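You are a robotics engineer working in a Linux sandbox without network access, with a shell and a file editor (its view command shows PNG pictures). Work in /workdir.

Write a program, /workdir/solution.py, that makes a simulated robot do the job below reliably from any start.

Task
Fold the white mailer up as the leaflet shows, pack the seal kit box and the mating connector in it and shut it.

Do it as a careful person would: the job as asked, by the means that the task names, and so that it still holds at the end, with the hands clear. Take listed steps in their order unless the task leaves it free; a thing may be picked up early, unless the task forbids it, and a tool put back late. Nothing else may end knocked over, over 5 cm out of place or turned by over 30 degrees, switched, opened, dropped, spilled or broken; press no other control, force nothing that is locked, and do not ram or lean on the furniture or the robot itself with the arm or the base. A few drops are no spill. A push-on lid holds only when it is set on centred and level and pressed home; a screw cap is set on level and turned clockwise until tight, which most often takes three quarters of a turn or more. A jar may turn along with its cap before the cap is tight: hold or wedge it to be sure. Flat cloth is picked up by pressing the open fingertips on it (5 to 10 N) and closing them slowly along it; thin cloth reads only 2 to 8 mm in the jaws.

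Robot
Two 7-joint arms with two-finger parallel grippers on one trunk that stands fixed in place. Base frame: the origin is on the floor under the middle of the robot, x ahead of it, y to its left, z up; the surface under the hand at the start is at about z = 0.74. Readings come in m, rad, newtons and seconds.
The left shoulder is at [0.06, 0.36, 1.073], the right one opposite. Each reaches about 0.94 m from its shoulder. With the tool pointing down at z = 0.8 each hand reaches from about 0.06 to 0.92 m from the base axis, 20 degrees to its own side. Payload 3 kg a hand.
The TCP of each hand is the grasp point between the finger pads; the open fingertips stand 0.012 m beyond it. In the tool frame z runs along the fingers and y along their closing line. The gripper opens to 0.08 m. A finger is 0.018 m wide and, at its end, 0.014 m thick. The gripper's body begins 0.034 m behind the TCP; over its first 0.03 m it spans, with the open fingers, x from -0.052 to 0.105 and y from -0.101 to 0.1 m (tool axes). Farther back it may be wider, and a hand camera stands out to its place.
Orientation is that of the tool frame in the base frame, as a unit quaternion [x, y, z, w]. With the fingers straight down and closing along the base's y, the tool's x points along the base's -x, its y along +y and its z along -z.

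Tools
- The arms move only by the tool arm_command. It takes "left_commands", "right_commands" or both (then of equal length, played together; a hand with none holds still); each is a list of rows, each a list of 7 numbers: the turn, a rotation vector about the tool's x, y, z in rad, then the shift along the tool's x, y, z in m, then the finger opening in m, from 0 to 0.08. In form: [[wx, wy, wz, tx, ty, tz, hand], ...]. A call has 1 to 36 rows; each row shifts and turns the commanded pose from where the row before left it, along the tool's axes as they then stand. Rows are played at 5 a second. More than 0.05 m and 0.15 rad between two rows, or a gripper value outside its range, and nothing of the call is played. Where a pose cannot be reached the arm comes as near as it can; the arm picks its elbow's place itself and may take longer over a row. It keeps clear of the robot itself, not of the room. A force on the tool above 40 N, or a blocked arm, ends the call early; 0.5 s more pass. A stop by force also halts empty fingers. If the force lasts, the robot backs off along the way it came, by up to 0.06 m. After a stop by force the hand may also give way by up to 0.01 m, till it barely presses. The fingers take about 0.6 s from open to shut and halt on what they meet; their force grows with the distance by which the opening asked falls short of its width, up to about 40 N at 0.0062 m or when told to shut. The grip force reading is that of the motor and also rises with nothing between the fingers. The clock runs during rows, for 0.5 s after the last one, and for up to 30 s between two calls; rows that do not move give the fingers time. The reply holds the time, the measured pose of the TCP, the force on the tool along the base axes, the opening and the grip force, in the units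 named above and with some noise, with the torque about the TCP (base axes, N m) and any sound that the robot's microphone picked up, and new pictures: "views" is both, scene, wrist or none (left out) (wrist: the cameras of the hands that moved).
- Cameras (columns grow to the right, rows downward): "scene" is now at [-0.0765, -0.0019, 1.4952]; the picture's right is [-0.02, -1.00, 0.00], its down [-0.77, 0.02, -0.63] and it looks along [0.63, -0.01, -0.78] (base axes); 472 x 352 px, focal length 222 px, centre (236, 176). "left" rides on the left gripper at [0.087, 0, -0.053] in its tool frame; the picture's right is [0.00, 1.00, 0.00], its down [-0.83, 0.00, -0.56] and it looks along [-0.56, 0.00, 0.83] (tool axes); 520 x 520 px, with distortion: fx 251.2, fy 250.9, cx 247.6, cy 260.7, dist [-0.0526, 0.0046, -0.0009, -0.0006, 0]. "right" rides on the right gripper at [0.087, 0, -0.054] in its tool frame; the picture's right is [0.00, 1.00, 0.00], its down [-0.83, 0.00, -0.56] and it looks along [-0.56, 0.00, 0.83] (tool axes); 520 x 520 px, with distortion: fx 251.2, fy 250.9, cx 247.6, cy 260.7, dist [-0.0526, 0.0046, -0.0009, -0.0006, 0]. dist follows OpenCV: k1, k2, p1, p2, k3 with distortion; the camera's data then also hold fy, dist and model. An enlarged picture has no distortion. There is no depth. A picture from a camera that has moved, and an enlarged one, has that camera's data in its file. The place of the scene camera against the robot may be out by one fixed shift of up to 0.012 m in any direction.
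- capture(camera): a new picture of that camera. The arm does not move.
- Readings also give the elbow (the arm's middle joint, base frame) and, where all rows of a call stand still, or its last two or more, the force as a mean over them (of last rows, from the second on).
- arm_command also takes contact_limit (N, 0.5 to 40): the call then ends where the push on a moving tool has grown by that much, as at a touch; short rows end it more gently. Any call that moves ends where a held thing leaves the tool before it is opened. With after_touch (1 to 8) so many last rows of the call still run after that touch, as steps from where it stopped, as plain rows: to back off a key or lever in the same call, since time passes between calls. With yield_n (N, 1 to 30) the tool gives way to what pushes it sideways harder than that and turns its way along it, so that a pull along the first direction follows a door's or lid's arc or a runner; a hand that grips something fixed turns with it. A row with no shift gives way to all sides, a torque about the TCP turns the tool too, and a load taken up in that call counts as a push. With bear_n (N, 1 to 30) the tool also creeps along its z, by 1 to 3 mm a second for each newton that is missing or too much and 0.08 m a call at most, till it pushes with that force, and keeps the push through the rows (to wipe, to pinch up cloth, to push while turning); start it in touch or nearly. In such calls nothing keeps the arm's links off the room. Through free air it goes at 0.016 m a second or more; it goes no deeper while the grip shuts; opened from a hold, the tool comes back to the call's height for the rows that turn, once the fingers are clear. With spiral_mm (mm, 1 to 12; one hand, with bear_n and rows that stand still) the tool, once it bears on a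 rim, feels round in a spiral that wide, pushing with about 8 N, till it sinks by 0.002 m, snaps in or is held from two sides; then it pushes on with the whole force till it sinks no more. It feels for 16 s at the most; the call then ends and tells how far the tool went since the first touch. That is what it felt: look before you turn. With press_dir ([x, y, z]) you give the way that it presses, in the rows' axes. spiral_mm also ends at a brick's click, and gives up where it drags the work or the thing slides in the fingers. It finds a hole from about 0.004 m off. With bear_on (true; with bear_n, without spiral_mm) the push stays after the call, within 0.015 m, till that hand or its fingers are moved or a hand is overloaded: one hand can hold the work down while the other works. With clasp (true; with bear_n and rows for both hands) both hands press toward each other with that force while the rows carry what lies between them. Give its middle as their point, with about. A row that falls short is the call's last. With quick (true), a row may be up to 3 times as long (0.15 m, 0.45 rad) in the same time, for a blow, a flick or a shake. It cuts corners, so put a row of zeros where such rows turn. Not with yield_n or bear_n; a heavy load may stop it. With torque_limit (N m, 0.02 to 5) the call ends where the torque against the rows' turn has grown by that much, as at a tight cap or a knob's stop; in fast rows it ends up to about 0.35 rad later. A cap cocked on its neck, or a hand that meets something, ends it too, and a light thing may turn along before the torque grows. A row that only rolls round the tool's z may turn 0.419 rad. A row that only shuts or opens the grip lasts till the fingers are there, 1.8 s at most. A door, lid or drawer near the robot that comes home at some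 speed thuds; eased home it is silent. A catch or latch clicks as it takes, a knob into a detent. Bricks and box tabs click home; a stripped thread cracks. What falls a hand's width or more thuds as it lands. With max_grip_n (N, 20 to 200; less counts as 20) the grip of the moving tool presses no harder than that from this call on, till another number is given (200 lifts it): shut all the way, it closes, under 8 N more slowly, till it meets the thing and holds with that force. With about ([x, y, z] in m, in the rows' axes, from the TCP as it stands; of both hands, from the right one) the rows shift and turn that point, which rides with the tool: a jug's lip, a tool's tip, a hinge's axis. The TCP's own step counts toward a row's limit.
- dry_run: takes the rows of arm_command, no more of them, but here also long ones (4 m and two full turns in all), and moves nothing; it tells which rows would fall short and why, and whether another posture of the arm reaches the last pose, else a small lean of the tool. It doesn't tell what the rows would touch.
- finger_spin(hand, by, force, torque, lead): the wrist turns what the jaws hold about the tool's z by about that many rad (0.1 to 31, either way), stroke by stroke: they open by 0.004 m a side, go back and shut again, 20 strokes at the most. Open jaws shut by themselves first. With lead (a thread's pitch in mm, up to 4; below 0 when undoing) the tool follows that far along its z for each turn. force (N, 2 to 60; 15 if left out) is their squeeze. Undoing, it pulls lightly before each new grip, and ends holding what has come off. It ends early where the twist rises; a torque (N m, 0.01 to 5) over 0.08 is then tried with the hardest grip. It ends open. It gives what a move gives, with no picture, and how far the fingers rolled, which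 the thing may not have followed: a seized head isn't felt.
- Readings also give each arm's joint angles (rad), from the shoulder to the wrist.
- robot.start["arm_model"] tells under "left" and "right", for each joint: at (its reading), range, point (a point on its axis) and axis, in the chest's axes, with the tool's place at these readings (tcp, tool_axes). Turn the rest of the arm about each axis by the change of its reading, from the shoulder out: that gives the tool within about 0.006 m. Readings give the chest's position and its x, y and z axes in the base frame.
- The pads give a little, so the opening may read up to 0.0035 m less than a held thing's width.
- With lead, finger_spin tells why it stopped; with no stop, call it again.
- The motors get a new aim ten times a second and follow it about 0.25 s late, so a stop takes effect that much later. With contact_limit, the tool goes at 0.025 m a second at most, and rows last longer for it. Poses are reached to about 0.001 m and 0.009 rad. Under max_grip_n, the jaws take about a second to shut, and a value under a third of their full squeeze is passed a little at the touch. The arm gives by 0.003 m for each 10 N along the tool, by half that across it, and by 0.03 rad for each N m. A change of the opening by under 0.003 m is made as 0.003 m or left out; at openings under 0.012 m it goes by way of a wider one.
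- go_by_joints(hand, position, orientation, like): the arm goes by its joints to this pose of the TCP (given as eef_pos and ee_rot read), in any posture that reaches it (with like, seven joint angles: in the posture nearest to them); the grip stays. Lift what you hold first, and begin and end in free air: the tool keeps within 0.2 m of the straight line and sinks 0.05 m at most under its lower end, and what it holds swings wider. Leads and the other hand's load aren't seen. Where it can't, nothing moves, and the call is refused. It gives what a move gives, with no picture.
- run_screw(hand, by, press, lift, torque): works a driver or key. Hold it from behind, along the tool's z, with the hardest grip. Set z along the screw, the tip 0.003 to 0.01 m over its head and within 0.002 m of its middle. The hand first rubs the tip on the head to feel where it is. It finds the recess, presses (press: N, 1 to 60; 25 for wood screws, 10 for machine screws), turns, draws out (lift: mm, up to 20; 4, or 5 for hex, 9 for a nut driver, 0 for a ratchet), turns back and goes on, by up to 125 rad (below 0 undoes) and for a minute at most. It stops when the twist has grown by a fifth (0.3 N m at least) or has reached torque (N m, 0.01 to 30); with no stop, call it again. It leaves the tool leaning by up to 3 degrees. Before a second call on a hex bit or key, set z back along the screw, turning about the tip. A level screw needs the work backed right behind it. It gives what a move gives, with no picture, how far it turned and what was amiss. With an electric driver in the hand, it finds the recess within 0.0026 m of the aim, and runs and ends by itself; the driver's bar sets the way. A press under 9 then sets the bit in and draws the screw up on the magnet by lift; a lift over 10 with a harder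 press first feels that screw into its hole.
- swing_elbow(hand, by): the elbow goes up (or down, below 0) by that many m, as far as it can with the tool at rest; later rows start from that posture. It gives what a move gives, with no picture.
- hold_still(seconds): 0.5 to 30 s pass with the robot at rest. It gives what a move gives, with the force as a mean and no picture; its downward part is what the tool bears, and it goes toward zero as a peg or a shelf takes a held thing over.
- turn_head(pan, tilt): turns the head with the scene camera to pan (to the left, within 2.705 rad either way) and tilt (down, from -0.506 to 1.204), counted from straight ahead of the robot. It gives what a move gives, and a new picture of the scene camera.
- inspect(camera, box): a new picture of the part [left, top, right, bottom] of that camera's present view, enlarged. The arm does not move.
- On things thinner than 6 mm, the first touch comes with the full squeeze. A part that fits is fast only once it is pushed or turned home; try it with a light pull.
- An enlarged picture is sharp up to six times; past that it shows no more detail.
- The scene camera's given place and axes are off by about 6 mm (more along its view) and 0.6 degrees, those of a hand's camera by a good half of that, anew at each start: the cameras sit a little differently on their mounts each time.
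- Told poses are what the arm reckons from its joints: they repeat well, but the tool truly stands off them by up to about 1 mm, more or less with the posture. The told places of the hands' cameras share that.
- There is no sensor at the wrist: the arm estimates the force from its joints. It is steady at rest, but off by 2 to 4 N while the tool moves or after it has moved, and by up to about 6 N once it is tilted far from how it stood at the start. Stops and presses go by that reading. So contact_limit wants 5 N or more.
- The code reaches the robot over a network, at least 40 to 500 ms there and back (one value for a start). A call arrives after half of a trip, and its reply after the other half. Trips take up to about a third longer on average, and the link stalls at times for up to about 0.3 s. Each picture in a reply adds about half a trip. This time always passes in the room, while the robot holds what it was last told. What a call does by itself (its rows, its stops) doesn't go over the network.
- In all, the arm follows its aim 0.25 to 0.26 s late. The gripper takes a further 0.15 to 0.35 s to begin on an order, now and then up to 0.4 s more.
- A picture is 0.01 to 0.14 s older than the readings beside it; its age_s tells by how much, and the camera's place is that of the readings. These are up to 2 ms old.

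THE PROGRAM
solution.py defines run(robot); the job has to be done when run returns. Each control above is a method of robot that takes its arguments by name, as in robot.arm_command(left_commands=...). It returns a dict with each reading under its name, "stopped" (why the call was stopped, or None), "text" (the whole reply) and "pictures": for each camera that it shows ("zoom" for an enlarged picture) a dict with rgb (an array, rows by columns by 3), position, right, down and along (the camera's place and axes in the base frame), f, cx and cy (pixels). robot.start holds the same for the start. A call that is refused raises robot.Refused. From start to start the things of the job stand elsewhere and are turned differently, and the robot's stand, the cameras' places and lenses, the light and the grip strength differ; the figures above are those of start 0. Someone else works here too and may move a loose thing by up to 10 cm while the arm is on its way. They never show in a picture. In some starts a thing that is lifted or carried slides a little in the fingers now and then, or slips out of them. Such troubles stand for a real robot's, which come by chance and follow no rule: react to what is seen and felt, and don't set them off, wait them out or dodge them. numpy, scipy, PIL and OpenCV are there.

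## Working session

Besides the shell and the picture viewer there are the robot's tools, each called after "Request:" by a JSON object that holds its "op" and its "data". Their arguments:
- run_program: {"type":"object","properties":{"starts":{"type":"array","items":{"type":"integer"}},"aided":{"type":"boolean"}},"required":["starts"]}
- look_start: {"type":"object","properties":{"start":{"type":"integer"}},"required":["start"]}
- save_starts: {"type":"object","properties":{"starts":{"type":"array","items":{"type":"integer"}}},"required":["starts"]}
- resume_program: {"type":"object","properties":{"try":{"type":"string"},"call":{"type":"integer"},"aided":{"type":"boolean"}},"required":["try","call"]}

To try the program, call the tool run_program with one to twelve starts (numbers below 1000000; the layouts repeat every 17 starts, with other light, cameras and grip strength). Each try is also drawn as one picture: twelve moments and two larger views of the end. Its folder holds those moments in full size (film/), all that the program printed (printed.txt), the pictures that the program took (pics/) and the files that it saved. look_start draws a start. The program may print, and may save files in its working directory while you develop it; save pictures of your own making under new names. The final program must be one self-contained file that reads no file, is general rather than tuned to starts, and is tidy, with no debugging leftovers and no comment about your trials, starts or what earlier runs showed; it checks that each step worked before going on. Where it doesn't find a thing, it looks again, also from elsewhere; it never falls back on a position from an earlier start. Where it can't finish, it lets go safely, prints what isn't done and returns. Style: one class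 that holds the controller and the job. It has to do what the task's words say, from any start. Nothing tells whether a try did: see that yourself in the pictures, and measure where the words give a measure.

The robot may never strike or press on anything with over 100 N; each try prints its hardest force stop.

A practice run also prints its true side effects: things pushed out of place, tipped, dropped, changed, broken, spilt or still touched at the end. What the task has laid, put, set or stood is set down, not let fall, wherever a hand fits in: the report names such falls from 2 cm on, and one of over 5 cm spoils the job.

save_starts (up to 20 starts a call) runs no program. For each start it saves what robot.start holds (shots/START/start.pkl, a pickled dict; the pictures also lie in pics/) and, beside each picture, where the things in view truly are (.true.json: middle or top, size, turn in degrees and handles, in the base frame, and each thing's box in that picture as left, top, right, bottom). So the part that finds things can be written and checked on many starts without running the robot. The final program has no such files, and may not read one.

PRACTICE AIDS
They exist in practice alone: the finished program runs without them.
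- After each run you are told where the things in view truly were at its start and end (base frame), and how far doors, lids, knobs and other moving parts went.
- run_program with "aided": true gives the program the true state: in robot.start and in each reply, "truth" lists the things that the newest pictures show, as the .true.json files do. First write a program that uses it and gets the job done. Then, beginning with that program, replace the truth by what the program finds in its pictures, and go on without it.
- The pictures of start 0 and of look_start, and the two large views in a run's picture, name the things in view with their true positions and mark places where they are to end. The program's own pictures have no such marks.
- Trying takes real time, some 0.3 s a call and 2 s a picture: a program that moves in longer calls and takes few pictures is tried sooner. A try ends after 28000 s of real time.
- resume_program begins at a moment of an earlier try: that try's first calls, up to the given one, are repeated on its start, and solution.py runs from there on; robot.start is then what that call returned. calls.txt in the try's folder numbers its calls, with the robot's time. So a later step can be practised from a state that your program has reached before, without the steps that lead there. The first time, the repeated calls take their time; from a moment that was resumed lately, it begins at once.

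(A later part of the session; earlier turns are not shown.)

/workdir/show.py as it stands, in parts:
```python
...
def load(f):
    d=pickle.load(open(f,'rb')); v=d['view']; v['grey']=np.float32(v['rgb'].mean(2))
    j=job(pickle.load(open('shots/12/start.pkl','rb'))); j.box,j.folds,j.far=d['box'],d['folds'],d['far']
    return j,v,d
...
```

```bash
cd /workdir && sed -n 1,290p src/d_job.py
```

```text
    # ------------------------------------------------------------------ getting ready

    def rest(self, *hands):
        """Take hands out to the side, where they hide nothing, and give the arms their usual posture."""
        poses = {hand: place(tool(180, 30, 90 * SIDE[hand]), (480, 330 * SIDE[hand], TABLE + 200)) for hand in hands}
        self.move({hand: [pose] for hand, pose in poses.items()}, 200, frame=WORLD, may_stop=True)
        for hand, pose in poses.items():
            astray = np.linalg.norm((self.measured(hand) - pose)[:3, 3]) > 1.5
            if astray or np.abs(np.subtract(self.state[hand + '_joint angles'], REST_JOINTS)).max() > 0.45:
                self.state = self.robot.go_by_joints(hand=hand, position=(pose[:3, 3] / 1000).tolist(), like=REST_JOINTS,
                                                     orientation=Rotation.from_matrix(pose[:3, :3]).as_quat().tolist())
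                self.aim[hand], self.roll[hand] = pose, 180

    def survey(self):
        """Find the blank and the free part of the table, and calibrate all cameras on the blank's outline."""
        self.rest(*SIDE)
        for pan in (0, 0, 0.35, -0.35):
            self.state = self.robot.turn_head(pan=pan, tilt=0.9)
            self.box, self.mount = shift(550, 0, TABLE), dict.fromkeys(self.mount, WORLD)
            self.search(self.capture('scene'), 340, 12, range(0, 360, 5))
            self.refine([self.scene], reaches=(3, 2))
            if self.agreement(self.scene, self.box, {}).mean() < 0.65:
                continue
            views = [self.close_up()]
            x, y, _ = np.minimum(apply(self.box, MIDDLE) * (1, 0.6, 0), (600, 200, 0))
            for camera, ahead, aside in ((60, 20, 160), (180, -60, 135)):
                views += self.hand_views({hand: place(tool(camera * side), (x + ahead, y + aside * side, TABLE + 250))
                                          for hand, side in SIDE.items()})
            self.rest(*SIDE)
            self.refine(views, cameras=list(self.mount), reaches=(20, 10, 5, 3, 2))
            scores = [self.agreement(view, self.box, {}).mean() for view in views]
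            if min(scores) > 0.55 and np.mean(scores) > 0.8:
                self.look()
                self.measure_table(self.capture('scene'))
                return
        raise RuntimeError('the flat mailer is not found')

    def station(self, yaw, x, behind, y=0):
        """The mailer's frame at this yaw, near x, well on the table and with that much room behind its origin."""
        frame = rigid(turn('z', yaw), (min(max(x, self.edge + 95), self.far - behind), y, TABLE))
        return frame if self.holder == 'left' else frame @ MIRROR

    def clear_space(self):
        """Set aside items that lie where the blank or the hands will sweep."""
        middle = apply(self.box, MIDDLE)[1]
        for name, item in ITEMS.items():
            hand, side = item['hand'], SIDE[item['hand']]
            clear = max(middle * side + 255, 340) + item['size'][0] / 2
            found = self.find(name)
            if found[0][1] * side < clear:
                spot = place(tool(180), (max(500, self.edge + 100), (clear + 40) * side, TABLE + item['grip'] + 0.5))
                self.pick(name, *found)
                self.move({hand: [shift(0, 0, 25) @ spot]}, 100, 30, frame=WORLD)
                self.set_down()
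                self.rest(hand)
                if self.find(name)[0][1] * side < clear:
                    raise RuntimeError(f'the {name} is still in the way')

    def lay_out(self):
        """Drag the flat blank with both hands until its lid points to one side."""
        self.set_holder('left' if abs(yaw_of(self.box)) > 90 else 'right')
        side = SIDE[self.holder]
        goal = self.station(90 + 90 * side, 470, 255, 80 * side)
        for _ in range(10):
            here = apply(self.box, MIDDLE)
            slide, angle = apply(goal, MIDDLE) - here, wrap(yaw_of(goal) - yaw_of(self.box))
            if abs(angle) < 5 and abs(slide[0]) < 12 and abs(slide[1]) < 25:
                return
            angle = np.clip(1.1 * angle, -70, 70) if here[0] < self.far - 240 else 0

            def press(hand, part, height):
                azimuth = 90 * SIDE[hand] + angle * (part - 0.5)
                point = here + 1.1 * part * slide + (105 * cos(azimuth), 105 * sin(azimuth), height)
                return place(tool(55 * SIDE[hand], 14, 55 * SIDE[hand]), point, NEAR)

            self.move({hand: [(press(hand, 0, 60), 0), press(hand, 0, 8)] for hand in SIDE}, 200, frame=WORLD, may_stop=True)
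            self.move({hand: [press(hand, 0, -0.5), None] + [press(hand, part, -0.5) for part in np.linspace(0, 1, 7)[1:]]
                       for hand in SIDE}, 20, frame=WORLD, may_stop=True)
            self.lift(*SIDE)
            self.rest(*SIDE)
            self.box = shift(*slide) @ about('z', angle / 1.1, here) @ self.box
            self.look()
        raise RuntimeError('the blank could not be turned into place')

    def lift(self, *hands, by=50):
        self.move({hand: [shift(0, 0, by) @ self.aim[hand]] for hand in hands}, frame=WORLD, may_stop=True)

    def carry(self, held, goal):
        """Slide the mailer to the frame `goal` with the holder, which grips it at the pose `held`."""
        start, angle = self.box, wrap(yaw_of(goal) - yaw_of(self.box))
        frames = [rigid(turn('z', angle * part) @ start[:3, :3], start[:3, 3] + (goal - start)[:3, 3] * part) for part in np.linspace(0, 1, 7)]
        self.move({self.holder: [self.world(held, frame) for frame in frames[1:]]}, 80, 30, frame=WORLD)
        self.box = goal

    def bring(self, goal):
        """Slide the mailer by its front wall to the frame `goal`, unless it is near there."""
        if np.abs(goal - self.box)[:3, 3].max() > 25 or abs(wrap(yaw_of(goal) - yaw_of(self.box))) > 8:
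            self.take_front_wall()
            self.carry(self.front_grip(), goal)
            self.leave_front_wall()
            self.look('front')

    # ------------------------------------------------------------------ front and back wall

    def tip_base(self):
        """Hold the back panel down and lift the front edge by friction, until it stays high enough to get a finger under it."""
        lifter, presser = self.holder, self.folder

        def press(height):
            return place(tool(-90, 47, 90), (-30, 108, height), EDGE)

        def hook(angle, radius, lean):
            return place(tool(0, lean, -90), (-30, 54 - radius * cos(angle), radius * sin(angle)), (0, 40, 12))

        self.approach({lifter: [(shift(0, 0, 60) @ hook(0, 182, 3), 80)], presser: [(press(60), 80)]}, 200)
        self.move({lifter: [hook(3, 182, 3)], presser: [press(8)]})
        self.move({presser: [press(-7.5)]}, 22)
        for lean in (3, 14, 8, 14):
            low = (lean - 3) / 12
            self.move({lifter: [hook(low + 2.5, 184, lean), hook(low, 180, lean), None, hook(low, 166, lean)]}, 20)
            edge = apply(self.local(self.measured(lifter)), (0, 40, 12))[1]
            self.box = self.box @ shift(0, edge + 118.5, 0)
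            up = [(angle, 167.3 - angle / 12) for angle in range(3, 37, 3)]
            down = [(30, 165.5), (24, 166.5), (18, 168.5), (14, 173.5), (12, 187)]
            self.move({lifter: [hook(angle, radius, lean - angle / 2) for angle, radius in up + down]}, 50, 35)
            self.box = self.box @ shift(0, 3.5, 0)
            self.move({lifter: [hook(4.2, 191, 44), hook(4.2, 163, 44), None]}, 50, 35)
            if np.linalg.norm((self.measured(lifter) - self.aim[lifter])[:2, 3]) < 2.5:
                self.move({lifter: [hook(10, 160, 48), hook(19, 156, 54)]}, 40, 35)
                return
            self.move({lifter: [hook(4.2, 188, 44), hook(5, 188, 14)]}, 50, 35)
        raise RuntimeError('the front edge does not come up')

    def fold_front_wall(self):
        """Grip the front wall of the tipped base, crease it, and turn the mailer's lid away from the robot."""
        def grip(base, wall):
            return about('x', -base, (0, 54, 1.5)) @ about('x', -wall, (0, -54, 1.5)) @ place(tool(0, 90, -90), (-30, -105, 1.5))

        def upright(wall):
            return shift(0, 0, 1) @ grip(0, wall)

        if self.folds.get('front', 0) > 55:
            return
        self.lay_out()
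        self.tip_base()
        self.move({self.holder: [grip(32, 4), 0, None, None, None]}, 30, 35)
        self.check_grip(self.holder, 3, 'the front wall')
        self.move({self.folder: [shift(0, *away) @ self.local(self.aim[self.folder]) for away in ((0, 22), (150, 205))]}, 150)
        self.rest(self.folder)
        self.move({self.holder: [grip(24, 20), grip(12, 40), upright(58)] + [upright(angle) for angle in range(71, 132, 10)]}, 60, 35)
        self.folds.update(front=77, back=0, tip=9)
        self.wait(25)
        self.move({self.holder: [upright(angle) for angle in range(120, 79, -10)]}, 60, 35)
        self.carry(upright(80), self.station(-90, 450, 300, 20 * SIDE[self.holder]))
        self.move({self.holder: [40, None, None, shift(0, -10, 70) @ upright(80)]})
        self.rest(self.holder)

    def check_grip(self, hand, width, what):
        if abs(self.opening(hand) - width) > max(1.5, width / 4):
            raise RuntimeError(f'{what} is not in the grip')

    def fold_back_wall(self):
        """Hold a side panel down and push the lid, and the back wall with it, up and far over."""
        def press(height, x=-174):
            return place(tool(180, 24, 180), (x, 0, height), NEAR)

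        def push(angle, x=None):
            depth, lean = np.interp(angle, (8, 30), (60, 36)), np.interp(angle, (8, 30, 90, 140), (44, 65, 65, 50))
            below = np.interp(angle, (0, 45, 90, 140), (15, 16, 10.5, 10))
            return place(tool(-90, lean, 0), apply(about('x', angle, (0, 54, 1.5)), (x or depth, 246, 1.5 - below)), (0, -40, 12))

        self.bring(self.station(-90, 450, 300, 20 * SIDE[self.holder]))
        self.approach({self.holder: [(press(90), 80), press(30)], self.folder: [(shift(0, 0, 100) @ push(8, 100), 80)]}, 160)
        self.move({self.holder: [press(-3), None]}, 25)
        self.move({self.folder: [push(7.5, 100), push(7.5)] + [push(angle) for angle in (15, 30, 45, 60, *range(70, 131, 10))]}, 80, 35)
        self.move({self.folder: [push(angle) for angle in (135, 140, 146)]}, 30)
        self.wait(30)
        self.move({self.folder: [push(angle) for angle in np.linspace(145, 70, 8)]}, 80, 35)
        self.move({self.folder: [push(70, 160)], self.holder: [press(100, -190)]})
        self.rest(*SIDE)
        self.folds.update(back=80, tip=0)

    # ------------------------------------------------------------------ ears and side walls

    @staticmethod
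    def front_grip(wall=88):
        return about('x', -wall, (0, -54, 1.5)) @ place(turn('z', -25) @ tool(180, 90, -90), (-55, -102, 1.5))

    def take_front_wall(self):
        grip = self.front_grip(self.folds['front'])
        self.approach({self.holder: [(shift(-90, 0, 100) @ grip, 45), shift(0, 0, 60) @ grip]}, 200)
        self.move({self.holder: [grip, 0, None, None, None, self.front_grip(), None]}, 60)
        self.check_grip(self.holder, 3, 'the front wall')
        self.folds['front'] = 88

    def leave_front_wall(self):
        grip = self.front_grip()
        self.move({self.holder: [36, None, None, grip @ shift(0, 0, -40), shift(-130, -40, 110) @ grip]}, 120)
        self.rest(self.holder)

    @staticmethod
    def touch(R, panel, point):
        """Pose with orientation R whose shut fingertips touch the outside of a panel at one of its points."""
        outside = -panel[:3, 2]
        return place(R, apply(panel, (*point, 0)) - outside * (SHUT_TIPS @ R.T @ outside).min())

    def fold_ears(self):
        """Crease the two ears on the folder's side so far in that they stay upright over the base's edge."""
        hand, wall = self.folder, self.folds['back']

        def push(R, end, wall, angle, height):
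            return self.touch(R, about('x', end * wall, (0, end * 54, 1.5)) @ about('y', -angle, (85, 0, 1.5)), (125, end * (54 + height)))

        def behind(angle):
            azimuth = np.interp(angle, (0, 45), (15, 0))
            return push(tool(azimuth + 180, np.interp(angle, (45, 90), (62, 50)), azimuth), 1, max(wall, 87), angle, 36)

        def back(angle):
            return push(tool(-97, 27, -66), 1, wall - 8 * (wall < 84), angle, 26)

        def front(angle):
            return push(tool(-90, 20, 0), -1, 87, angle, 30)

        start = shift(0, 16, 0) @ behind(0)
        self.move({hand: [(shift(60, 0, 70) @ start, 0), shift(30, 0, 10) @ start, start]}, 150)
        self.move({hand: [behind(angle) for angle in (0, 15, 30, 45, 60, 75, 90, 98, 103)]}, 50, 35)
        self.move({hand: [behind(90), behind(70), behind(50), shift(70, 0, 20) @ behind(50), place(tool(-110), (230, -15, 80)),
                          shift(70, 2, 40) @ back(90), shift(45, 4, 6) @ back(90)]}, 80)
        self.move({hand: [shift(20, 3, 4) @ back(90)] + [back(angle) for angle in range(90, 151, 10)]}, 50)
        self.wait(15)
        self.move({hand: [back(angle) for angle in (135, 115, 95)]
                   + [shift(14, 0, 0) @ back(90), shift(25, -8, 70) @ back(90), shift(0, -12, 70) @ front(0), shift(0, -12, 0) @ front(0)]}, 80)
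        self.move({hand: [front(angle) for angle in np.linspace(0, 152, 14)]}, 50)
        self.wait(15)
        self.move({hand: [front(angle) for angle in (135, 115, 95, 75)] + [shift(40, 0, 70) @ front(75)]}, 80)
        self.folds.update({'front ear+': 88, 'back ear+': 88})

    def straighten_back_wall(self):
        """Push the lid forward by its wing, since the back wall sags while its ear is creased."""
        def push(*point):
            return place(tool(180, 62, 0), point)

        self.move({self.folder: [push(175, 40, 150), push(175, 125, 125), push(116, 125, 120)]}, 120)
        self.move({self.folder: [push(116, 58, 125), None, push(116, 100, 122), push(175, 100, 122)]}, 40)

    def fold_side_wall(self):
        """Raise the outer wall, roll the inner wall over the ears and seat its tabs."""
        hand = self.folder

        def push(outer, over=0, gap=0, lean=45, radius=112, roll=90):
            panel = about('y', -outer, (88.2, 0, 1.5)) @ about('y', -over, (155, 0, 1.5))
            corner = (9 * (roll < 90), (gap / 2 + 14.3) * (roll > 0), 12)
            return place(tool(180 + roll, lean, 0), apply(panel, (88.2 + radius, -8, 0)), corner), gap

        def straddle(inner, outer):
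            (dx, dz), (x, z) = np.subtract(inner, outer), np.add(inner, outer) / 2
            return place(tool(-90, np.degrees(np.arctan2(dz, -dx)), 0), (x, -8, z)), float(np.hypot(dx, dz))

        under = push(8, lean=47, radius=120, roll=0)[0]
        tipped = about('y', -5, (-100, 0, 0)) @ self.front_grip()
        self.move({self.holder: [tipped], hand: [(shift(35, 0, 60) @ under, 0), shift(35, 0, 5) @ under]}, 120)
        self.move({hand: [shift(25, 0, 0) @ under, under]}, 40)
        self.move({self.holder: [self.front_grip()], hand: [push(20, radius=116, roll=0)]}, 40)
        self.move({hand: [push(30, roll=0), push(40, roll=0), push(50, roll=30), push(60, roll=60), push(72), push(82), push(90), push(90, 10)]}, 60, 35)
        self.move({hand: [push(90, 25, 20, 40), push(90, 40, 40, 35), push(90, 55, 56, 30)]}, 40, 35)
        self.folds.update({name + '+': 90 for name in ('front ear', 'back ear', 'outer', 'top', 'inner')}, front=89.5, back=89)
        self.clicks = 0
        roll = (((45, 82), (93, 54)), ((42, 68), (90.5, 40)), ((43, 50), (90.2, 32)), ((51.5, 34), (90, 29)), ((63, 30), (90, 30)))
        self.move({hand: [straddle(*fingers) for fingers in roll]}, 30, 35, may_stop=True)
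        for cycle in range(20):
            if self.opening(hand) > 13:
                self.move({hand: [straddle((63, 30), (90, 30)), straddle((72, 32), (90, 32)), straddle((80, 34), (90, 34)), 0, None, None, None]},
                          15, may_stop=True)
            latched = self.clicks >= 2
            for gap in (11, 0, 11) if latched or not cycle else (36, 0, 11, 0, 11):
                self.move({hand: [gap] + [None] * 6}, may_stop=True, bear_n=22)
            if latched:
                break
        self.move({hand: [30, None, None, None]}, may_stop=True)
        self.move({hand: [shift(0, 0, 70) @ self.local(self.aim[hand]), shift(150, -20, 110) @ self.local(self.aim[hand])]})
        self.rest(hand)
        if self.clicks < 2:
            raise RuntimeError('the tabs of a side wall did not click home')

    def fold_side(self, holder):
        """Fold the ears and the double wall on the side away from the holding hand."""
        self.set_holder(holder)
        self.take_front_wall()
        self.carry(self.front_grip(), self.station(-90, 520, 205, 20))
        if self.folds.get('outer+', 0) < 20:
```

```bash
cd /workdir && sed -n 290,540p src/d_job.py; cat src/z_run.py; cat src/y_dev.py
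```

```text
        if self.folds.get('outer+', 0) < 20:
            self.look_at_held()
            self.fold_ears()
            if holder == 'left':
                self.straighten_back_wall()
            self.move({self.folder: [place(tool(180, 50, 0), (260, 20, 130))]}, 150)
            self.look_at_held('back', 'front ear+', 'back ear+')
            if min(self.folds[crease] for crease in ('back', 'front ear+', 'back ear+')) < 68:
                raise RuntimeError('the ears do not stand over the base')
        self.fold_side_wall()
        self.leave_front_wall()

    # ------------------------------------------------------------------ packing

    def pick(self, name, middle, azimuth, off_centre=0):
        """Grip an item across its width and lift it. Close to the shoulder, the wrist leans outward."""
        item = ITEMS[name]
        hand, side, wide = item['hand'], SIDE[item['hand']], item['size'][1] + 36

        def grip(height):
            camera = 180 - 30 * side + wrap(2 * (azimuth + 30 * side)) / 2
            outward = turn('z', -camera)[:2, :2] @ (middle[:2] - np.multiply(SHOULDER, (1, side)))
            distance = np.linalg.norm(outward)
            lean = np.clip(outward / distance * np.interp(distance, (260, 380), (14, 0)), (-14, -3), (14, 3))
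            R = tool(camera, np.linalg.norm(lean), camera + np.degrees(np.arctan2(lean[1], lean[0])))
            return place(R, middle + (0, 0, height + np.abs(lean) @ (0.1, 0.4)), (-off_centre, 0, 12))

        self.move({hand: [(grip(200), wide)]}, 200, frame=WORLD, may_stop=True)
        for _ in range(4):
            hover = grip(85)
            found = self.spot(*self.hand_views({hand: hover}), name)
            if not found:
                raise RuntimeError(f'the {name} is gone from its place')
            middle, azimuth = found
            if np.abs(grip(85) - hover)[:3, 3].max() < 12 and grip(85)[:3, 0] @ hover[:3, 0] > 0.95:
                break
        self.move({hand: [grip(32)]}, frame=WORLD)
        self.move({hand: [grip(item['grip'])]}, 25, frame=WORLD, contact_limit=12)
        self.move({hand: [0] + [None] * 6}, max_grip_n=20)
        self.load = name
        self.move({hand: [grip(item['grip'] + 25)]}, 50, frame=WORLD)
        if not 12 < self.opening(hand) < item['size'][1] + 6:
            raise RuntimeError(f'the {name} is not in the grip')

    def lower(self, hand, height):
        """Go straight down until the fingertips are at this height or the load rests. Returns the height reached."""
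        drop = apply(self.aim[hand], TIP)[2] - TABLE - height
        self.move({hand: [shift(0, 0, -drop) @ self.aim[hand]]}, 25, frame=WORLD, may_stop=True, contact_limit=8)
        return apply(self.measured(hand), TIP)[2] - TABLE

    def let_go(self, hand):
        self.move({hand: [self.opening(hand) + 8, None, None, None]}, may_stop=True, max_grip_n=200)
        self.load = None
        self.lift(hand, by=95)

    def set_down(self):
        """Put the item in the hand, if it is still there, on what lies below."""
        item = ITEMS[self.load]
        self.wait(1)
        if self.opening(item['hand']) > 12:
            self.lower(item['hand'], item['grip'] + 0.5)
        self.let_go(item['hand'])

    def inside(self, found):
        return found is not None and (np.abs(apply(np.linalg.inv(self.box), found[0])[:2]) < (79, 52)).all()

    def pack(self, name):
        """Lay an item on the mailer's floor and see that it lies there."""
        item = ITEMS[name]
        hand, side, slot = item['hand'], SIDE[item['hand']], item['slot']

        def over(x, y, z):
            return place(tool(-90), (x, y, z))

        self.set_holder('left')
        found = self.find(name)
        if self.inside(found):
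            return
        across = found[0][1] - self.box[1, 3]
        if abs(across) < 215:
            self.bring(self.station(-90, 520, 205, found[0][1] - 250 * np.sign(across)))
        self.pick(name, *found, off_centre=9 * (name == 'seal kit box'))
        way = [over(-290 * side, -25, 35), over(-200 * side, -25, 45), over(-150 * side, -25, 90), over(slot, -25, 90), over(slot, -4, 84)]
        self.approach({hand: way[:1]}, 100)
        self.move({hand: way[1:]}, 100, 30)
        if self.lower(hand, 22.5) > 36:
            self.move({hand: way[::-1]}, 100, 30, may_stop=True)
            raise RuntimeError(f'the {name} does not go in')
        self.let_go(hand)
        found = self.spot(self.capture(hand), name, 3)
        self.move({hand: [shift(-120 * side, -25, 30) @ self.local(self.aim[hand])]}, 150)
        self.rest(hand)
        if not self.inside(found):
            raise RuntimeError(f'the {name} is not seen in the mailer')

    # ------------------------------------------------------------------ the lid

    def fold_tuck(self):
        """Draw the flap forward and down until it rests some way short of square, so that it will press on the front wall."""
        way = ((88, 214, 0), (60, 213, 0), (27, 210, 0), (15, 202, 30), (8, 192, 50), (2, 178, 62), (-3, 163, 66), (2, 148, 62))
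        path = [(place(tool(0, 28, 0), (25, y + gap / 2, z), NEAR), gap) for y, z, gap in way]
        first, middle = path[0][0], path[4][0]
        self.move({self.folder: [(shift(60, 0, 60) @ first, 0), shift(0, 0, 30) @ first, first]}, 150)
        self.move({self.folder: path[1:]}, 40)
        self.wait(15)
        self.move({self.folder: path[-2:3:-1] + [shift(0, 0, 35) @ middle, shift(110, 0, 35) @ middle]}, 60)
        self.folds['tuck'] = 68

    def fold_wing(self):
        """Crease the wing on the folder's side so far in that it stays a little past square."""
        def push(angle):
            lid = np.interp(angle, (0, 15, 60, 110, 165), (0, 8, 5, -2, -7))
            wing = about('x', 88.5, (0, 54, 1.5)) @ about('x', lid, (0, 119, 1.5)) @ about('y', -angle, (77, 0, 1.5))
            azimuth = np.interp(angle, (0, 60, 165), (12, 0, -31))
            return self.touch(tool(azimuth + 180, 78, azimuth), wing, (120, 177))

        start = shift(0, 16, 0) @ push(0)
        self.move({self.folder: [(shift(70, 0, 30) @ start, 0), shift(35, 0, 0) @ start, start]}, 150)
        self.move({self.folder: [push(angle) for angle in (*range(0, 151, 15), 163)]}, 50, 35)
        self.wait(20)
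        self.move({self.folder: [push(angle) for angle in (150, 130, 110, 90, 75)] + [shift(60, 0, 10) @ push(75)]}, 70, 35)
        self.rest(self.folder)
        self.folds['wing+'] = 98

    def fold_tuck_and_wing(self):
        self.set_holder('right')
        self.take_front_wall()
        self.carry(self.front_grip(), self.station(-90, 520, 205, 20))
        self.fold_tuck()
        self.fold_wing()
        self.leave_front_wall()

    def fold_other_wing(self):
        """Hold the mailer by a side wall, fold the wing across from it, and turn the front toward the left hand."""
        self.set_holder('left')
        grip = place(tool(-90, 12, -90), (-85, -33, 48))
        way = [shift(-50, -20, 110) @ grip, shift(-22, -2, 25) @ grip, shift(-22, 0, 0) @ grip]
        self.approach({self.holder: [(way[0], 80)]}, 200)
        self.move({self.holder: way[1:] + [grip, 0, None, None, None, None]}, 60)
        self.check_grip(self.holder, 9.5, 'the side wall')
        for attempt in range(4):
            if self.folds.get('wing+', 0) > 82:
                break
            if attempt == 3:
                raise RuntimeError('a wing does not stay folded')
            self.fold_wing()
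            self.look_at_held('wing+')
        self.carry(grip, self.station(-175, 510, 150))
        self.move({self.holder: [80, None, None, None, None] + way[::-1]}, 80)
        self.rest(self.holder)

    def lower_lid(self):
        """Press on the ridge between lid and flap and take it forward, so that the lid stays a third of the way down."""
        def ridge(lid, above):
            top = apply(about('x', 90.5, (0, 54, 1.5)) @ about('x', lid, (0, 119, 1.5)), (0, 223.7 + above, 1.5))
            return place(tool(90), top + (0, 0, 1.5))

        lid = self.folds['lid']
        self.approach({self.holder: [(ridge(lid, 70), 40), ridge(lid, 25)]}, 150)
        self.move({self.holder: [ridge(angle, -3.5) for angle in np.linspace(lid, 56, 9)]}, 35)
        self.wait(5)
        self.move({self.holder: [ridge(angle, 1) for angle in (50, 40, 30)] + [ridge(25, 50), shift(0, -150, 0) @ ridge(25, 50)]}, 60)
        self.folds['lid'] = 30

    def shut(self):
        """One hand bends the flap in behind the front wall; the other backs the box and presses the lid home."""
        pusher, presser, rest = self.holder, self.folder, self.folds['lid']

        def press(lid, deeper=0):
            heel, slope = np.array((0, 54.7, 55)), 89 - lid
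            above = (heel[1] - 53) * sin(slope) + (heel[2] - 66.5) * cos(slope) - 1.5 + deeper
            return place(tool(0, slope + np.degrees(np.arcsin(-above / 80)), 90), heel, (0, -40, 12))

        def push(lid, tuck, radius=40):
            flap = about('x', 90.5, (0, 54, 1.5)) @ about('x', lid, (0, 119, 1.5)) @ about('x', tuck, (0, 223.7, 1.5))
            return place(tool(90, np.clip(lid + tuck - 75, 40, 84), -90), apply(flap, (0, 223.7 + radius, 0)), EDGE)

        start = push(rest, 60)
        self.approach({pusher: [(shift(0, -90, 40) @ start, 40), shift(0, -20, 20) @ start], presser: [(shift(0, 130, 80) @ press(rest), 80)]}, 150)
        self.move({pusher: [start], presser: [shift(0, 50, 10) @ press(rest - 3), shift(0, 4, 0) @ press(rest - 3)]}, 60)
        stages = [(rest, 72, 40)] + [stage for stage in ((29, 80, 40), (34, 84, 40), (40, 93, 41), (45, 103, 42), (49, 111, 43), (53, 116, 44),
                                                         (57, 115, 44), (61, 112, 42), (65, 108, 36)) if stage[0] > rest + 1]
        self.move({pusher: [push(*stage) for stage in stages], presser: [press(stage[0]) for stage in stages]}, 20, 20)
        self.move({pusher: [shift(0, -25, 2) @ push(*stages[-1]), shift(0, -80, 60) @ push(*stages[-1])]}, 80)
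        self.move({presser: [press(70), press(76), press(82), press(89), press(89, 3), press(89, 6)]}, 30, 15, may_stop=True)
        self.wait(20)
        self.move({presser: [shift(0, *away) @ press(89) for away in ((2, 0), (6, 60), (120, 100))]}, 40)
        self.rest(*SIDE)
        self.wait(5)
        self.folds.update(lid=90, tuck=89)

    # ------------------------------------------------------------------ the job

    def plan(self):
        """The steps: what each is for, how it is done, and the least angles that creases must show after it."""
        return [
            ('finding the mailer', self.survey, {}),
            ('making room', self.clear_space, {}),
            ('raising the front wall', self.fold_front_wall, {'back': -10, 'tip': -10, 'front': 55}),
            ('raising the back wall', self.fold_back_wall, {'back': 68, 'lid': -10}),
            ('folding the right side', lambda: self.fold_side('left'), {'outer+': 78, 'back': 80, 'lid': -10}),
            ('folding the left side', lambda: self.fold_side('right'), {'outer+': 78, 'back': 80, 'lid': -10}),
            *[(f'packing the {name}', lambda name=name: self.pack(name), {}) for name in ITEMS],
            ('folding the flap and the left wing', self.fold_tuck_and_wing, {'lid': -10, 'tuck': 55, 'wing+': 82}),
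            ('folding the right wing', self.fold_other_wing, {'lid': -10, 'tuck': 55}),
            ('lowering the lid', self.lower_lid, {'lid': 22}),
            ('shutting the lid', self.shut, {'lid': 84, 'tuck': 78}),
        ]

    def withdraw(self):
        """Set down any load, let go, back both hands off and rest them."""
        if self.load:
            self.set_down()
        for hand in SIDE:
            back = self.aim[hand] @ shift(0, 0, -60)
            self.move({hand: [self.opening(hand) + 30, None, None, back, shift(0, 0, 110) @ back]}, frame=WORLD, may_stop=True, max_grip_n=200)
        self.rest(*SIDE)

    def attempt(self, what, step, least):
        """Do a step and check it; after trouble, withdraw, look at how things stand, and do it again."""
        for again in range(5):
            try:
                if again:
                    self.withdraw()
                    self.look(*least)
                step()
                self.look(*least)
                short = [crease for crease, angle in least.items() if self.folds[crease] < angle]
                if not short:
                    return True
                print(f"Trouble in {what}: not folded far enough ({', '.join(short)})")
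            except (RuntimeError, self.robot.Refused) as trouble:
                print(f'Trouble in {what}: {trouble}')
        return False

    def work(self):
        plan = self.plan()
        while plan and self.attempt(*plan[0]):
            del plan[0]
        if not plan:
            print('Done: the mailer is folded, packed and shut.')
            return
        try:
            self.withdraw()
        except (RuntimeError, self.robot.Refused) as trouble:
            print(f'Trouble in withdrawing: {trouble}')
        print('Not done: ' + ', '.join(what for what, *_ in plan))


def run(robot):
    MailerJob(robot).work()

import pickle, sys
np.set_printoptions(precision=1, suppress=True, linewidth=200)
NAMES = {'front wall': 'front', 'back wall': 'back', 'lid': 'lid', 'tuck flap': 'tuck', 'lid wing': 'wing', 'front ear': 'front ear', 'back ear': 'back ear',
         'outer wall': 'outer', 'wall top': 'top', 'inner wall': 'inner'}
SHORT = {'tip': 'tip', 'front': 'fw', 'back': 'bw', 'lid': 'lid', 'tuck': 'tf', 'wing': 'w', 'front ear': 'fe', 'back ear': 'be', 'outer': 'o', 'top': 't', 'inner': 'i'}

class Spy:
    def __init__(self, robot):
        self.r, self.start, self.Refused, self.T, self.seen, self.n = robot, robot.start, robot.Refused, {}, [], 0
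        self.note(robot.start)
    def note(self, r):
        ts = r.get('truth') or []
        self.seen = [t['name'].replace('white mailer ', '') for t in ts]
        self.T.update(zip(self.seen, ts))
        return r
    def __getattr__(self, name):
        def call(**k):
            self.n += 1
            return self.note(getattr(self.r, name)(**k))
        return call

class Dev(MailerJob):
    PIV = {'back wall': (0, 54), 'front wall': (0, -54), 'left outer wall': (-88.2, 0), 'right outer wall': (88.2, 0)}
    def __init__(self, robot):
        self.looks = 0
        if 'left_ee_rot' not in robot.start: robot.start.update({h + k: v for h in SIDE for k, v in (('_ee_rot', (0, 1, 0, 0)), ('_eef_pos', (0, 0, 0)), ('_opening', 0))})
        super().__init__(Spy(robot))
    def true_box(self):
        T = self.robot.T; m = T['white mailer']
        A, Q = [(0, 0)], [m['centre'][:2]]
        for k in self.robot.seen:
            if k in self.PIV: A.append(self.PIV[k]); Q.append(T[k]['pivot'][:2])
        A = np.array(A, float); Q = np.array(Q) * 1000; a = A - A.mean(0); q = Q - Q.mean(0)
        th = np.degrees(np.arctan2((a[:, 0] * q[:, 1] - a[:, 1] * q[:, 0]).sum(), (a * q).sum())) if len(A) > 2 else m['yaw']
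        R = turn('z', th)
        return rigid(R, [*(Q.mean(0) - R[:2, :2] @ A.mean(0)), TABLE]) @ (WORLD if self.holder == 'left' else MIRROR)
    def true_folds(self):
        out = {}
        for k in self.robot.seen:
            t = self.robot.T[k]
            if 'now' in t:
                w = k.split(' ', 1)
                out[NAMES[w[1]] + '-+'[w[0] != self.holder] if w[0] in SIDE else NAMES[k]] = t['now']
        m = self.robot.T.get('white mailer')
        if m and m['tilt'] and 0 < out.get('back', 0) < 25 and self.folds.get('tip'): out['tip'] = min(m['tilt'], out['back']); out['back'] -= out['tip']
        return out
    def brief(self, folds):
        keep = lambda k, v: abs(v) > 2.5 and not (87 < v < 92 and k[:-1] in ('front ear', 'back ear', 'outer', 'top', 'inner'))
        return ' '.join(f"{SHORT[k.rstrip('+-')]}{k[-1] if k[-1] in '+-' else ''}={v:.0f}" for k, v in sorted(folds.items()) if keep(k, v))
    def off(self):
        if 'white mailer' not in self.robot.seen: return ''
        D = np.linalg.inv(self.box) @ self.true_box(); m = self.robot.T['white mailer']
        return f"off({D[0, 3]:.1f},{D[1, 3]:.1f},{yaw_of(D):.1f})" + (f" tilt={m['tilt']}" if m['tilt'] else '')
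    def move(self, paths, *a, **k):
        f = sys._getframe(1); stop = 'raised'
        if f.f_code.co_name == 'approach': f = f.f_back
        try:
            stop = super().move(paths, *a, **k)
            return stop
        finally:
            r = self.state
            known = ('time_s', 'left_', 'right_', 'chest', 'head', 'left joints', 'right joints', 'stops so far')
            extra = [l[:160] for l in r['text'].split('\n') if not l.startswith(known) or 'out of reach' in l]
            out = f"  #{self.robot.n} [{r['time_s']:.0f}] {f.f_code.co_name}:{f.f_lineno}"
            for h in paths:
                P = self.measured(h); M = self.box[:3, :3]
                out += f" {h[0]}: e={np.round(M.T @ (P[:3, 3] - self.aim[h][:3, 3])).astype(int)} F={np.round(M.T @ r[h + '_ft_force']).astype(int)} g={self.opening(h):.1f} z={apply(P, TIP)[2] - TABLE:.1f}" + (f" q={np.array(r[h + '_joint angles'])}" if r[h + '_joint angles'][5] < 0.15 or abs(r[h + '_joint angles'][4]) > 2 else '')
            print(out, '|', self.brief(self.true_folds()), self.off(), *(['!!', *extra] if extra or stop else []))
    def rest(self, *hands):
        n = self.robot.n
        super().rest(*hands)
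        if self.robot.n > n + 1: print('  rest: extra calls', self.robot.n - n - 1)
    def close_up(self, points=None):
        view = super().close_up(points)
        if points is None:
            self.looks += 1
            truth = (self.true_box(), self.true_folds()) if 'white mailer' in self.robot.seen else None
            keep = {k: v for k, v in view.items() if k != 'grey'}
            with open(f'look{self.looks:02d}.pkl', 'wb') as f:
                pickle.dump(dict(view=keep, box=self.box, folds=dict(self.folds), far=self.far, truth=truth, creases=getattr(self, 'asked', ()), by=getattr(self, 'by', '')), f)
        return view
    def look(self, *creases, **k):
        self.asked, self.by = creases, sys._getframe(1).f_code.co_name
        self.by = self.by if self.by not in ('attempt', 'look_at_held') else self.name + ('*' if self.by[0] == 'l' else '')
        moved = super().look(*creases, **k)
        true = self.true_folds()
        print(f"#{self.robot.n} look{self.looks} {self.by} {self.score} moved={moved and round(moved, 1)} at={self.box[:2, 3]} {yaw_of(self.box):.0f} {self.off()}",
              *[f"{c}={self.folds.get(c, 0):.0f}/{true.get(c, np.nan):.0f}" for c in creases], '|', self.brief(true))
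        return moved
    def agreement(self, *a):
        s = super().agreement(*a); f = sys._getframe(1).f_code.co_name
        if f in ('look', 'approach', 'survey') or f == '<listcomp>' and sys._getframe(2).f_code.co_name == 'survey':
            self.score = f'{s.mean() if len(s) else 0:.2f}/{len(s)}'
            if f != 'look' or len(s) <= 30 or s.mean() <= .56: print('  agree', f, self.score)
        return s
    def measure_table(self, view):
        super().measure_table(view)
        print('table', round(self.edge), round(self.far), self.off(), {k: np.r_[np.degrees(Rotation.from_matrix(m[:3, :3]).as_rotvec()), m[:3, 3]] for k, m in self.mount.items()})
    def spot(self, view, name, height=0):
        r = super().spot(view, name, height); t = self.robot.T.get(name)
        print(f"#{self.robot.n} spot {name} {view['camera']}", r and r[0][:2], r and t and np.r_[r[0][:2] - 1000 * np.array(t['centre'][:2]), wrap(2 * (r[1] - t['yaw'] - 90 * (name[0] == 'm'))) / 2],
              t and (t['centre'][2], t['tilt'], apply(np.linalg.inv(self.box), 1000 * np.array(t['centre']))[:2]))
        return r
    KEEP = ('box', 'folds', 'edge', 'far', 'holder', 'folder', 'mount', 'aim', 'roll', 'gap')
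    def play(self, first=0, last=99, saved=None):
        import base64
        if saved:
            d = pickle.loads(base64.b64decode(saved)); self.robot.n = d.pop('n'); self.robot.start = d.pop('start'); self.__dict__.update(d)
            self.scene = self.view('scene', self.robot.r.capture(camera='scene')['pictures']['scene']); self.robot.n += 1
        for k, (what, step, least) in list(enumerate(self.plan()))[first:last + 1]:
            state = {a: b for a, b in self.state.items() if a not in ('pictures', 'truth', 'arm_model')}
            with open(f'state{k:02d}.pkl', 'wb') as f:
                pickle.dump(dict({a: getattr(self, a) for a in self.KEEP}, state=state, n=self.robot.n, start=dict(arm_model=self.robot.start['arm_model'])), f)
            print(f'STEP {k} {what} call {self.robot.n} t={self.state["time_s"]:.0f}')
            self.name = f's{k}'
            if not self.attempt(what, step, least): raise RuntimeError('gave up')

def run(robot):
    job = Dev(robot)
    try:
        steps(job)
        print('FINISHED')
    except (RuntimeError, robot.Refused) as e:
        print('TROUBLE', e, np.array(job.state['left_joint angles']), np.array(job.state['right_joint angles']))
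    print(' ' * 2500)
```

```bash
cd /workdir && ls runs/060_start10 runs/060_start10/pics | tail -60; cat final.sh b.sh sm.sh lg.sh; cat off.py
```

```text
157_zoom.json
157_zoom.png
171_zoom.json
171_zoom.png
199_zoom.json
199_zoom.png
200_zoom.json
200_zoom.png
203_left.json
203_left.png
216_zoom.json
216_zoom.png
217_zoom.json
217_zoom.png
220_left.json
220_left.png
227_zoom.json
227_zoom.png
232_left.json
232_left.png
235_zoom.json
235_zoom.png
236_zoom.json
236_zoom.png
239_right.json
239_right.png
241_right.json
241_right.png
247_zoom.json
247_zoom.png
248_zoom.json
248_zoom.png
251_right.json
251_right.png
253_right.json
253_right.png
259_zoom.json
259_zoom.png
260_zoom.json
260_zoom.png
263_right.json
263_right.png
266_right.json
266_right.png
271_zoom.json
271_zoom.png
272_zoom.json
272_zoom.png
275_right.json
275_right.png
277_right.json
277_right.png
283_zoom.json
283_zoom.png
284_zoom.json
284_zoom.png
288_right.json
288_right.png
290_right.json
290_right.png
#!/bin/bash
cd /workdir && cat src/a_head.py src/b_ctl.py src/c_see.py src/d_job.py src/z_run.py > solution.py && python3 -m py_compile solution.py
#!/bin/bash
cd /workdir && cat src/a_head.py src/b_ctl.py src/c_see.py src/d_job.py src/y_dev.py src/z_go.py > solution.py && python3 -m py_compile solution.py
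#!/bin/bash
# sm.sh RUN: looks and troubles only
for d in runs/$1*; do echo "== $d"; grep -E '^(#.*look|TROUBLE|Trouble|FINISHED|table|Not done|Done)|!!|agree look' $d/printed.txt | grep -v 'clicks home' | sed -E 's/ q6=[0-9.]+//g; s/\[ +/[/g; s/  +/ /g; s/-0\.0/0/g; s/array//g; s/\{.scene.*//' | cut -c1-${W:-200}; done
#!/bin/bash
# lg.sh RUN [from-step [to-step]]: compact log
for d in runs/$1*; do echo "== $d"; grep -v '^\s*$' $d/printed.txt | awk -v a=${2:-0} -v b=${3:-99} '/^STEP/{k=$2} (k>=a&&k<=b)||/TROUBLE|FINISHED/' | grep -v ' rest:[0-9]* .*[^!][^!]$' | sed -E 's/ q6=[0-9.]+//g; s/\[ +/[/g; s/  +/ /g; s/-0\.0/0/g; s/array//g' | cut -c1-${W:-230}; done
"""Offline helpers for the perception."""
import pickle, json, glob, time, sys
exec(open('/workdir/src/a_head.py').read() + open('/workdir/src/b_ctl.py').read() + open('/workdir/src/c_see.py').read())
np.set_printoptions(precision=1, suppress=True, linewidth=200)
class R: pass
def job(start):
    r = R(); r.start = start; return MailerJob(r)
def draw(j, view, scale=2):
    im = cv2.resize(view['rgb'][:, :, ::-1], None, fx=scale, fy=scale, interpolation=cv2.INTER_CUBIC)
    im[cv2.resize(view['hidden'], None, fx=scale, fy=scale) > 0, 0] //= 2
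    _, _, px, n = j.outline(view, j.box, j.folds)
    if len(px):
        o, c, free = j.steps(view, px, n, 3)
        for p, oo, cc, f in zip(px, o, c, free):
            cv2.circle(im, np.int32((p * scale - .5) * 4).tolist(), 5, (255, 0, 0) if not f else (0, 255, 0) if abs(oo) < 1.2 and cc > .1 else (0, 0, 255), -1, cv2.LINE_AA, 2)
    return im
def sheet(ims, cols, path='/workdir/pics/b.png'):
    h, w = max(i.shape[0] for i in ims), max(i.shape[1] for i in ims)
    ims = [np.pad(i, ((0, h - i.shape[0]), (0, w - i.shape[1]), (0, 0))) for i in ims]; ims += [ims[0] * 0] * (-len(ims) % cols)
    cv2.imwrite(path, np.vstack([np.hstack(ims[i:i + cols]) for i in range(0, len(ims), cols)]))
```

```bash
cd /workdir && python3 - <<'E'
import cv2, numpy as np
a=cv2.imread('runs/060_start10/pics/236_zoom.png'); b=cv2.imread('runs/060_start10/pics/239_right.png'); c=cv2.imread('runs/060_start10/pics/241_right.png')
print(a.shape,b.shape)
h=520
a=cv2.resize(a,(int(a.shape[1]*h/a.shape[0]),h))
cv2.imwrite('pics/b.png',np.hstack([a,b]))
E
grep -n "spot\|Trouble" runs/060_start10/printed.txt | cut -c1-200
```

```text
(352, 472, 3) (520, 520, 3)
17:#16 spot seal kit box scene [506.4  54.1] [ 1.4 -1.9  1.1] (0.749, 0, array([-189. , -135.5]))
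20:#19 spot seal kit box left [506.3  50.1] [ 1.3 -5.9  0.1] (0.749, 0, array([-189. , -135.5]))
31:#31 spot seal kit box scene [496.  417.7] [ 3.  -4.3  2.9] (0.749, 0, array([-495.4, -336. ]))
32:#32 spot mating connector scene [ 974.6 -517.8] [403.6  69.2 -89.4] (0.75, 0, array([326. , 255.1]))
159:#163 spot seal kit box scene [496.  417.6] [ 3.  -4.4  3. ] (0.749, 0, array([-402.7,  -27.8]))
162:#166 spot seal kit box left [499.9 422. ] [ 6.9 -0.   0.2] (0.749, 0, array([-402.7,  -27.8]))
168:Trouble in packing the seal kit box: a move ended early (stopped in row 5 (left hand): the held thing left the tool; the commanded pose is now the measured one)
175:#179 spot seal kit box scene [496.5 393.5] [ 2.5 -3.5  3.2] (0.749, 0, array([-377.7,  -27.4]))
178:#182 spot seal kit box left [500.3 397.2] [ 6.3  0.2 -0.7] (0.749, 0, array([-377.7,  -27.4]))
189:#193 spot seal kit box left [527.7  34.2] [ 8.7 -0.8  1.4] (0.752, 0, array([-15.8,  -1.6]))
194:#197 spot mating connector scene [ 974.1 -519.9] [403.1  67.1  79.7] (0.75, 0, array([606.3,  52.1]))
197:#200 spot mating connector right [ 977.5 -556.2] [406.5  30.8  84.8] (0.75, 0, array([606.3,  52.1]))
199:#202 spot mating connector right [ 977.3 -555.1] [406.3  31.9  85.1] (0.75, 0, array([606.3,  52.1]))
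201:Trouble in packing the mating connector: a move ended early (out of reach)
206:#208 spot mating connector scene [ 974.6 -522.6] [403.6  64.4 -89.7] (0.75, 0, array([606.3,  52.1]))
209:#211 spot mating connector right [ 977.3 -556. ] [406.3  31.   85.1] (0.75, 0, array([606.3,  52.1]))
211:#213 spot mating connector right [ 977.4 -556.6] [406.4  30.4  84.9] (0.75, 0, array([606.3,  52.1]))
213:Trouble in packing the mating connector: a move ended early (out of reach)
219:#220 spot mating connector scene [ 972.6 -519.4] [401.6  67.6  85.4] (0.75, 0, array([606.2,  52.1]))
222:#223 spot mating connector right [ 977.5 -555.1] [406.5  31.9  84.8] (0.75, 0, array([606.2,  52.1]))
224:#225 spot mating connector right [ 977.3 -554.5] [406.3  32.5  85. ] (0.75, 0, array([606.2,  52.1]))
226:Trouble in packing the mating connector: a move ended early (out of reach)
231:#231 spot mating connector scene [ 973.8 -523.4] [402.8  63.6  88.9] (0.75, 0, array([606.3,  52.1]))
234:#234 spot mating connector right [ 977.3 -555.5] [406.3  31.5  85. ] (0.75, 0, array([606.3,  52.1]))
236:#236 spot mating connector right [ 977.3 -555.3] [406.3  31.7  84.9] (0.75, 0, array([606.3,  52.1]))
238:Trouble in packing the mating connector: a move ended early (out of reach)
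244:#243 spot mating connector scene [ 974.1 -523.3] [403.1  63.7  87.4] (0.75, 0, array([606.2,  52.1]))
247:#246 spot mating connector right [ 977.5 -555.7] [406.5  31.3  84.7] (0.75, 0, array([606.2,  52.1]))
249:#248 spot mating connector right [ 977.3 -555.1] [406.3  31.9  85. ] (0.75, 0, array([606.2,  52.1]))
251:Trouble in packing the mating connector: a move ended early (out of reach)
```

View /workdir/pics/b.png

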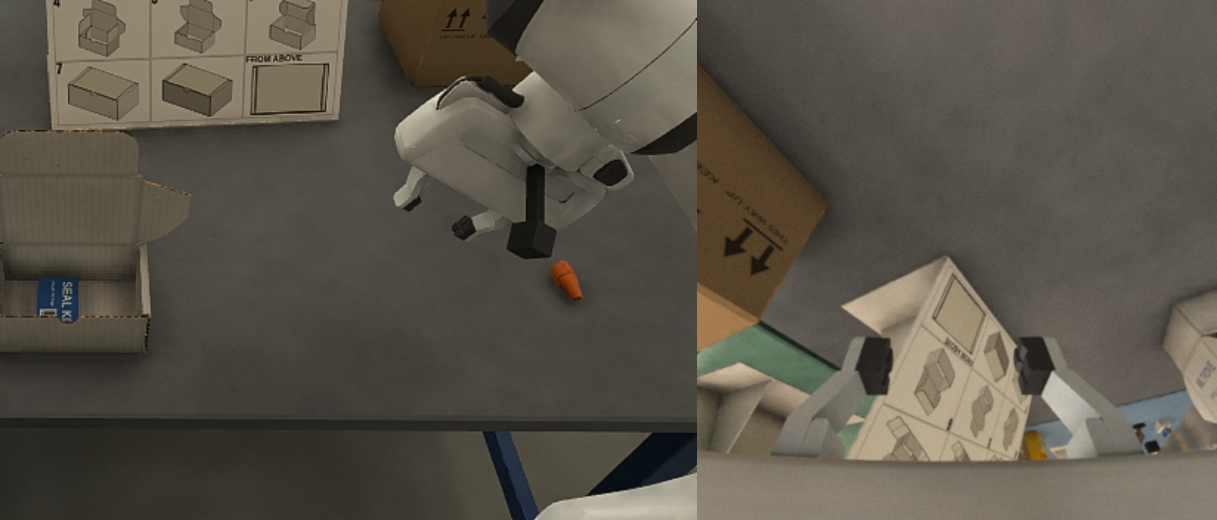

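```bash
cd /workdir && ls shots/10 shots/10/pics; python3 - <<'E'
import json,cv2,numpy as np,glob
np.set_printoptions(precision=0,suppress=True,linewidth=200)
for s in range(17):
    out=f'{s}: '
    for cam in ('scene','right','left'):
        f=glob.glob(f'shots/{s}/pics/*{cam}.png')[0]
        t=json.load(open(f.replace('.png','.true.json')))
        t=t if isinstance(t,list) else t.get('things',t)
        im=cv2.cvtColor(cv2.imread(f),cv2.COLOR_BGR2HSV)
        for o in t:
            if o['name'] in('mating connector',) or 'carton' in o['name']:
                l,tp,r,b=[int(max(v,0)) for v in o['box']]
                p=im[tp:b+1,l:r+1].reshape(-1,3); p=p[(p[:,0]<25)&(p[:,1]>90)&(p[:,2]>25)]
                if len(p)>12: out+=f" {cam[0]}/{o['name'][:6]} H{np.percentile(p[:,0],[10,50,90])} S{np.percentile(p[:,1],[10,50,90])}"
    print(out.replace('. ',' ').replace('.]',']'))
E
```

```text
shots/10:
pics
start.pkl

shots/10/pics:
000_left.json
000_left.png
000_left.true.json
000_right.json
000_right.png
000_right.true.json
000_scene.json
000_scene.png
000_scene.true.jsonTraceback (most recent call last):
  File "<stdin>", line 12, in <module>
KeyError: 'box'
```

```bash
cd /workdir && python3 - <<'E'
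import json,cv2,numpy as np,glob
np.set_printoptions(precision=0,suppress=True,linewidth=200)
t=json.load(open('shots/10/pics/000_scene.true.json')); print(type(t), (t if isinstance(t,list) else list(t.items()))[0])
print([o['name'] for o in t if 'mailer' not in o['name']])
E
```

```text
<class 'dict'> ('time_s', 0.0)Traceback (most recent call last):
  File "<stdin>", line 4, in <module>
TypeError: string indices must be integers, not 'str'
```

```bash
cd /workdir && python3 - <<'E'
import json,cv2,numpy as np,glob
t=json.load(open('shots/10/pics/000_scene.true.json')); print(t.keys()); print([o for o in t['things'] if 'conn' in o['name']])
print([o['name'] for o in t['things'] if 'mailer' not in o['name']])
E
```

```text
dict_keys(['time_s', 'things'])
[{'name': 'mating connector', 'centre': [0.571, -0.587, 0.75], 'size': [0.02, 0.051, 0.021], 'yaw': 96.0, 'tilt': 0, 'foot_top_z': [0.74, 0.761], 'box': [316, 174, 324, 182]}]
['seal kit box', 'mating connector']
```

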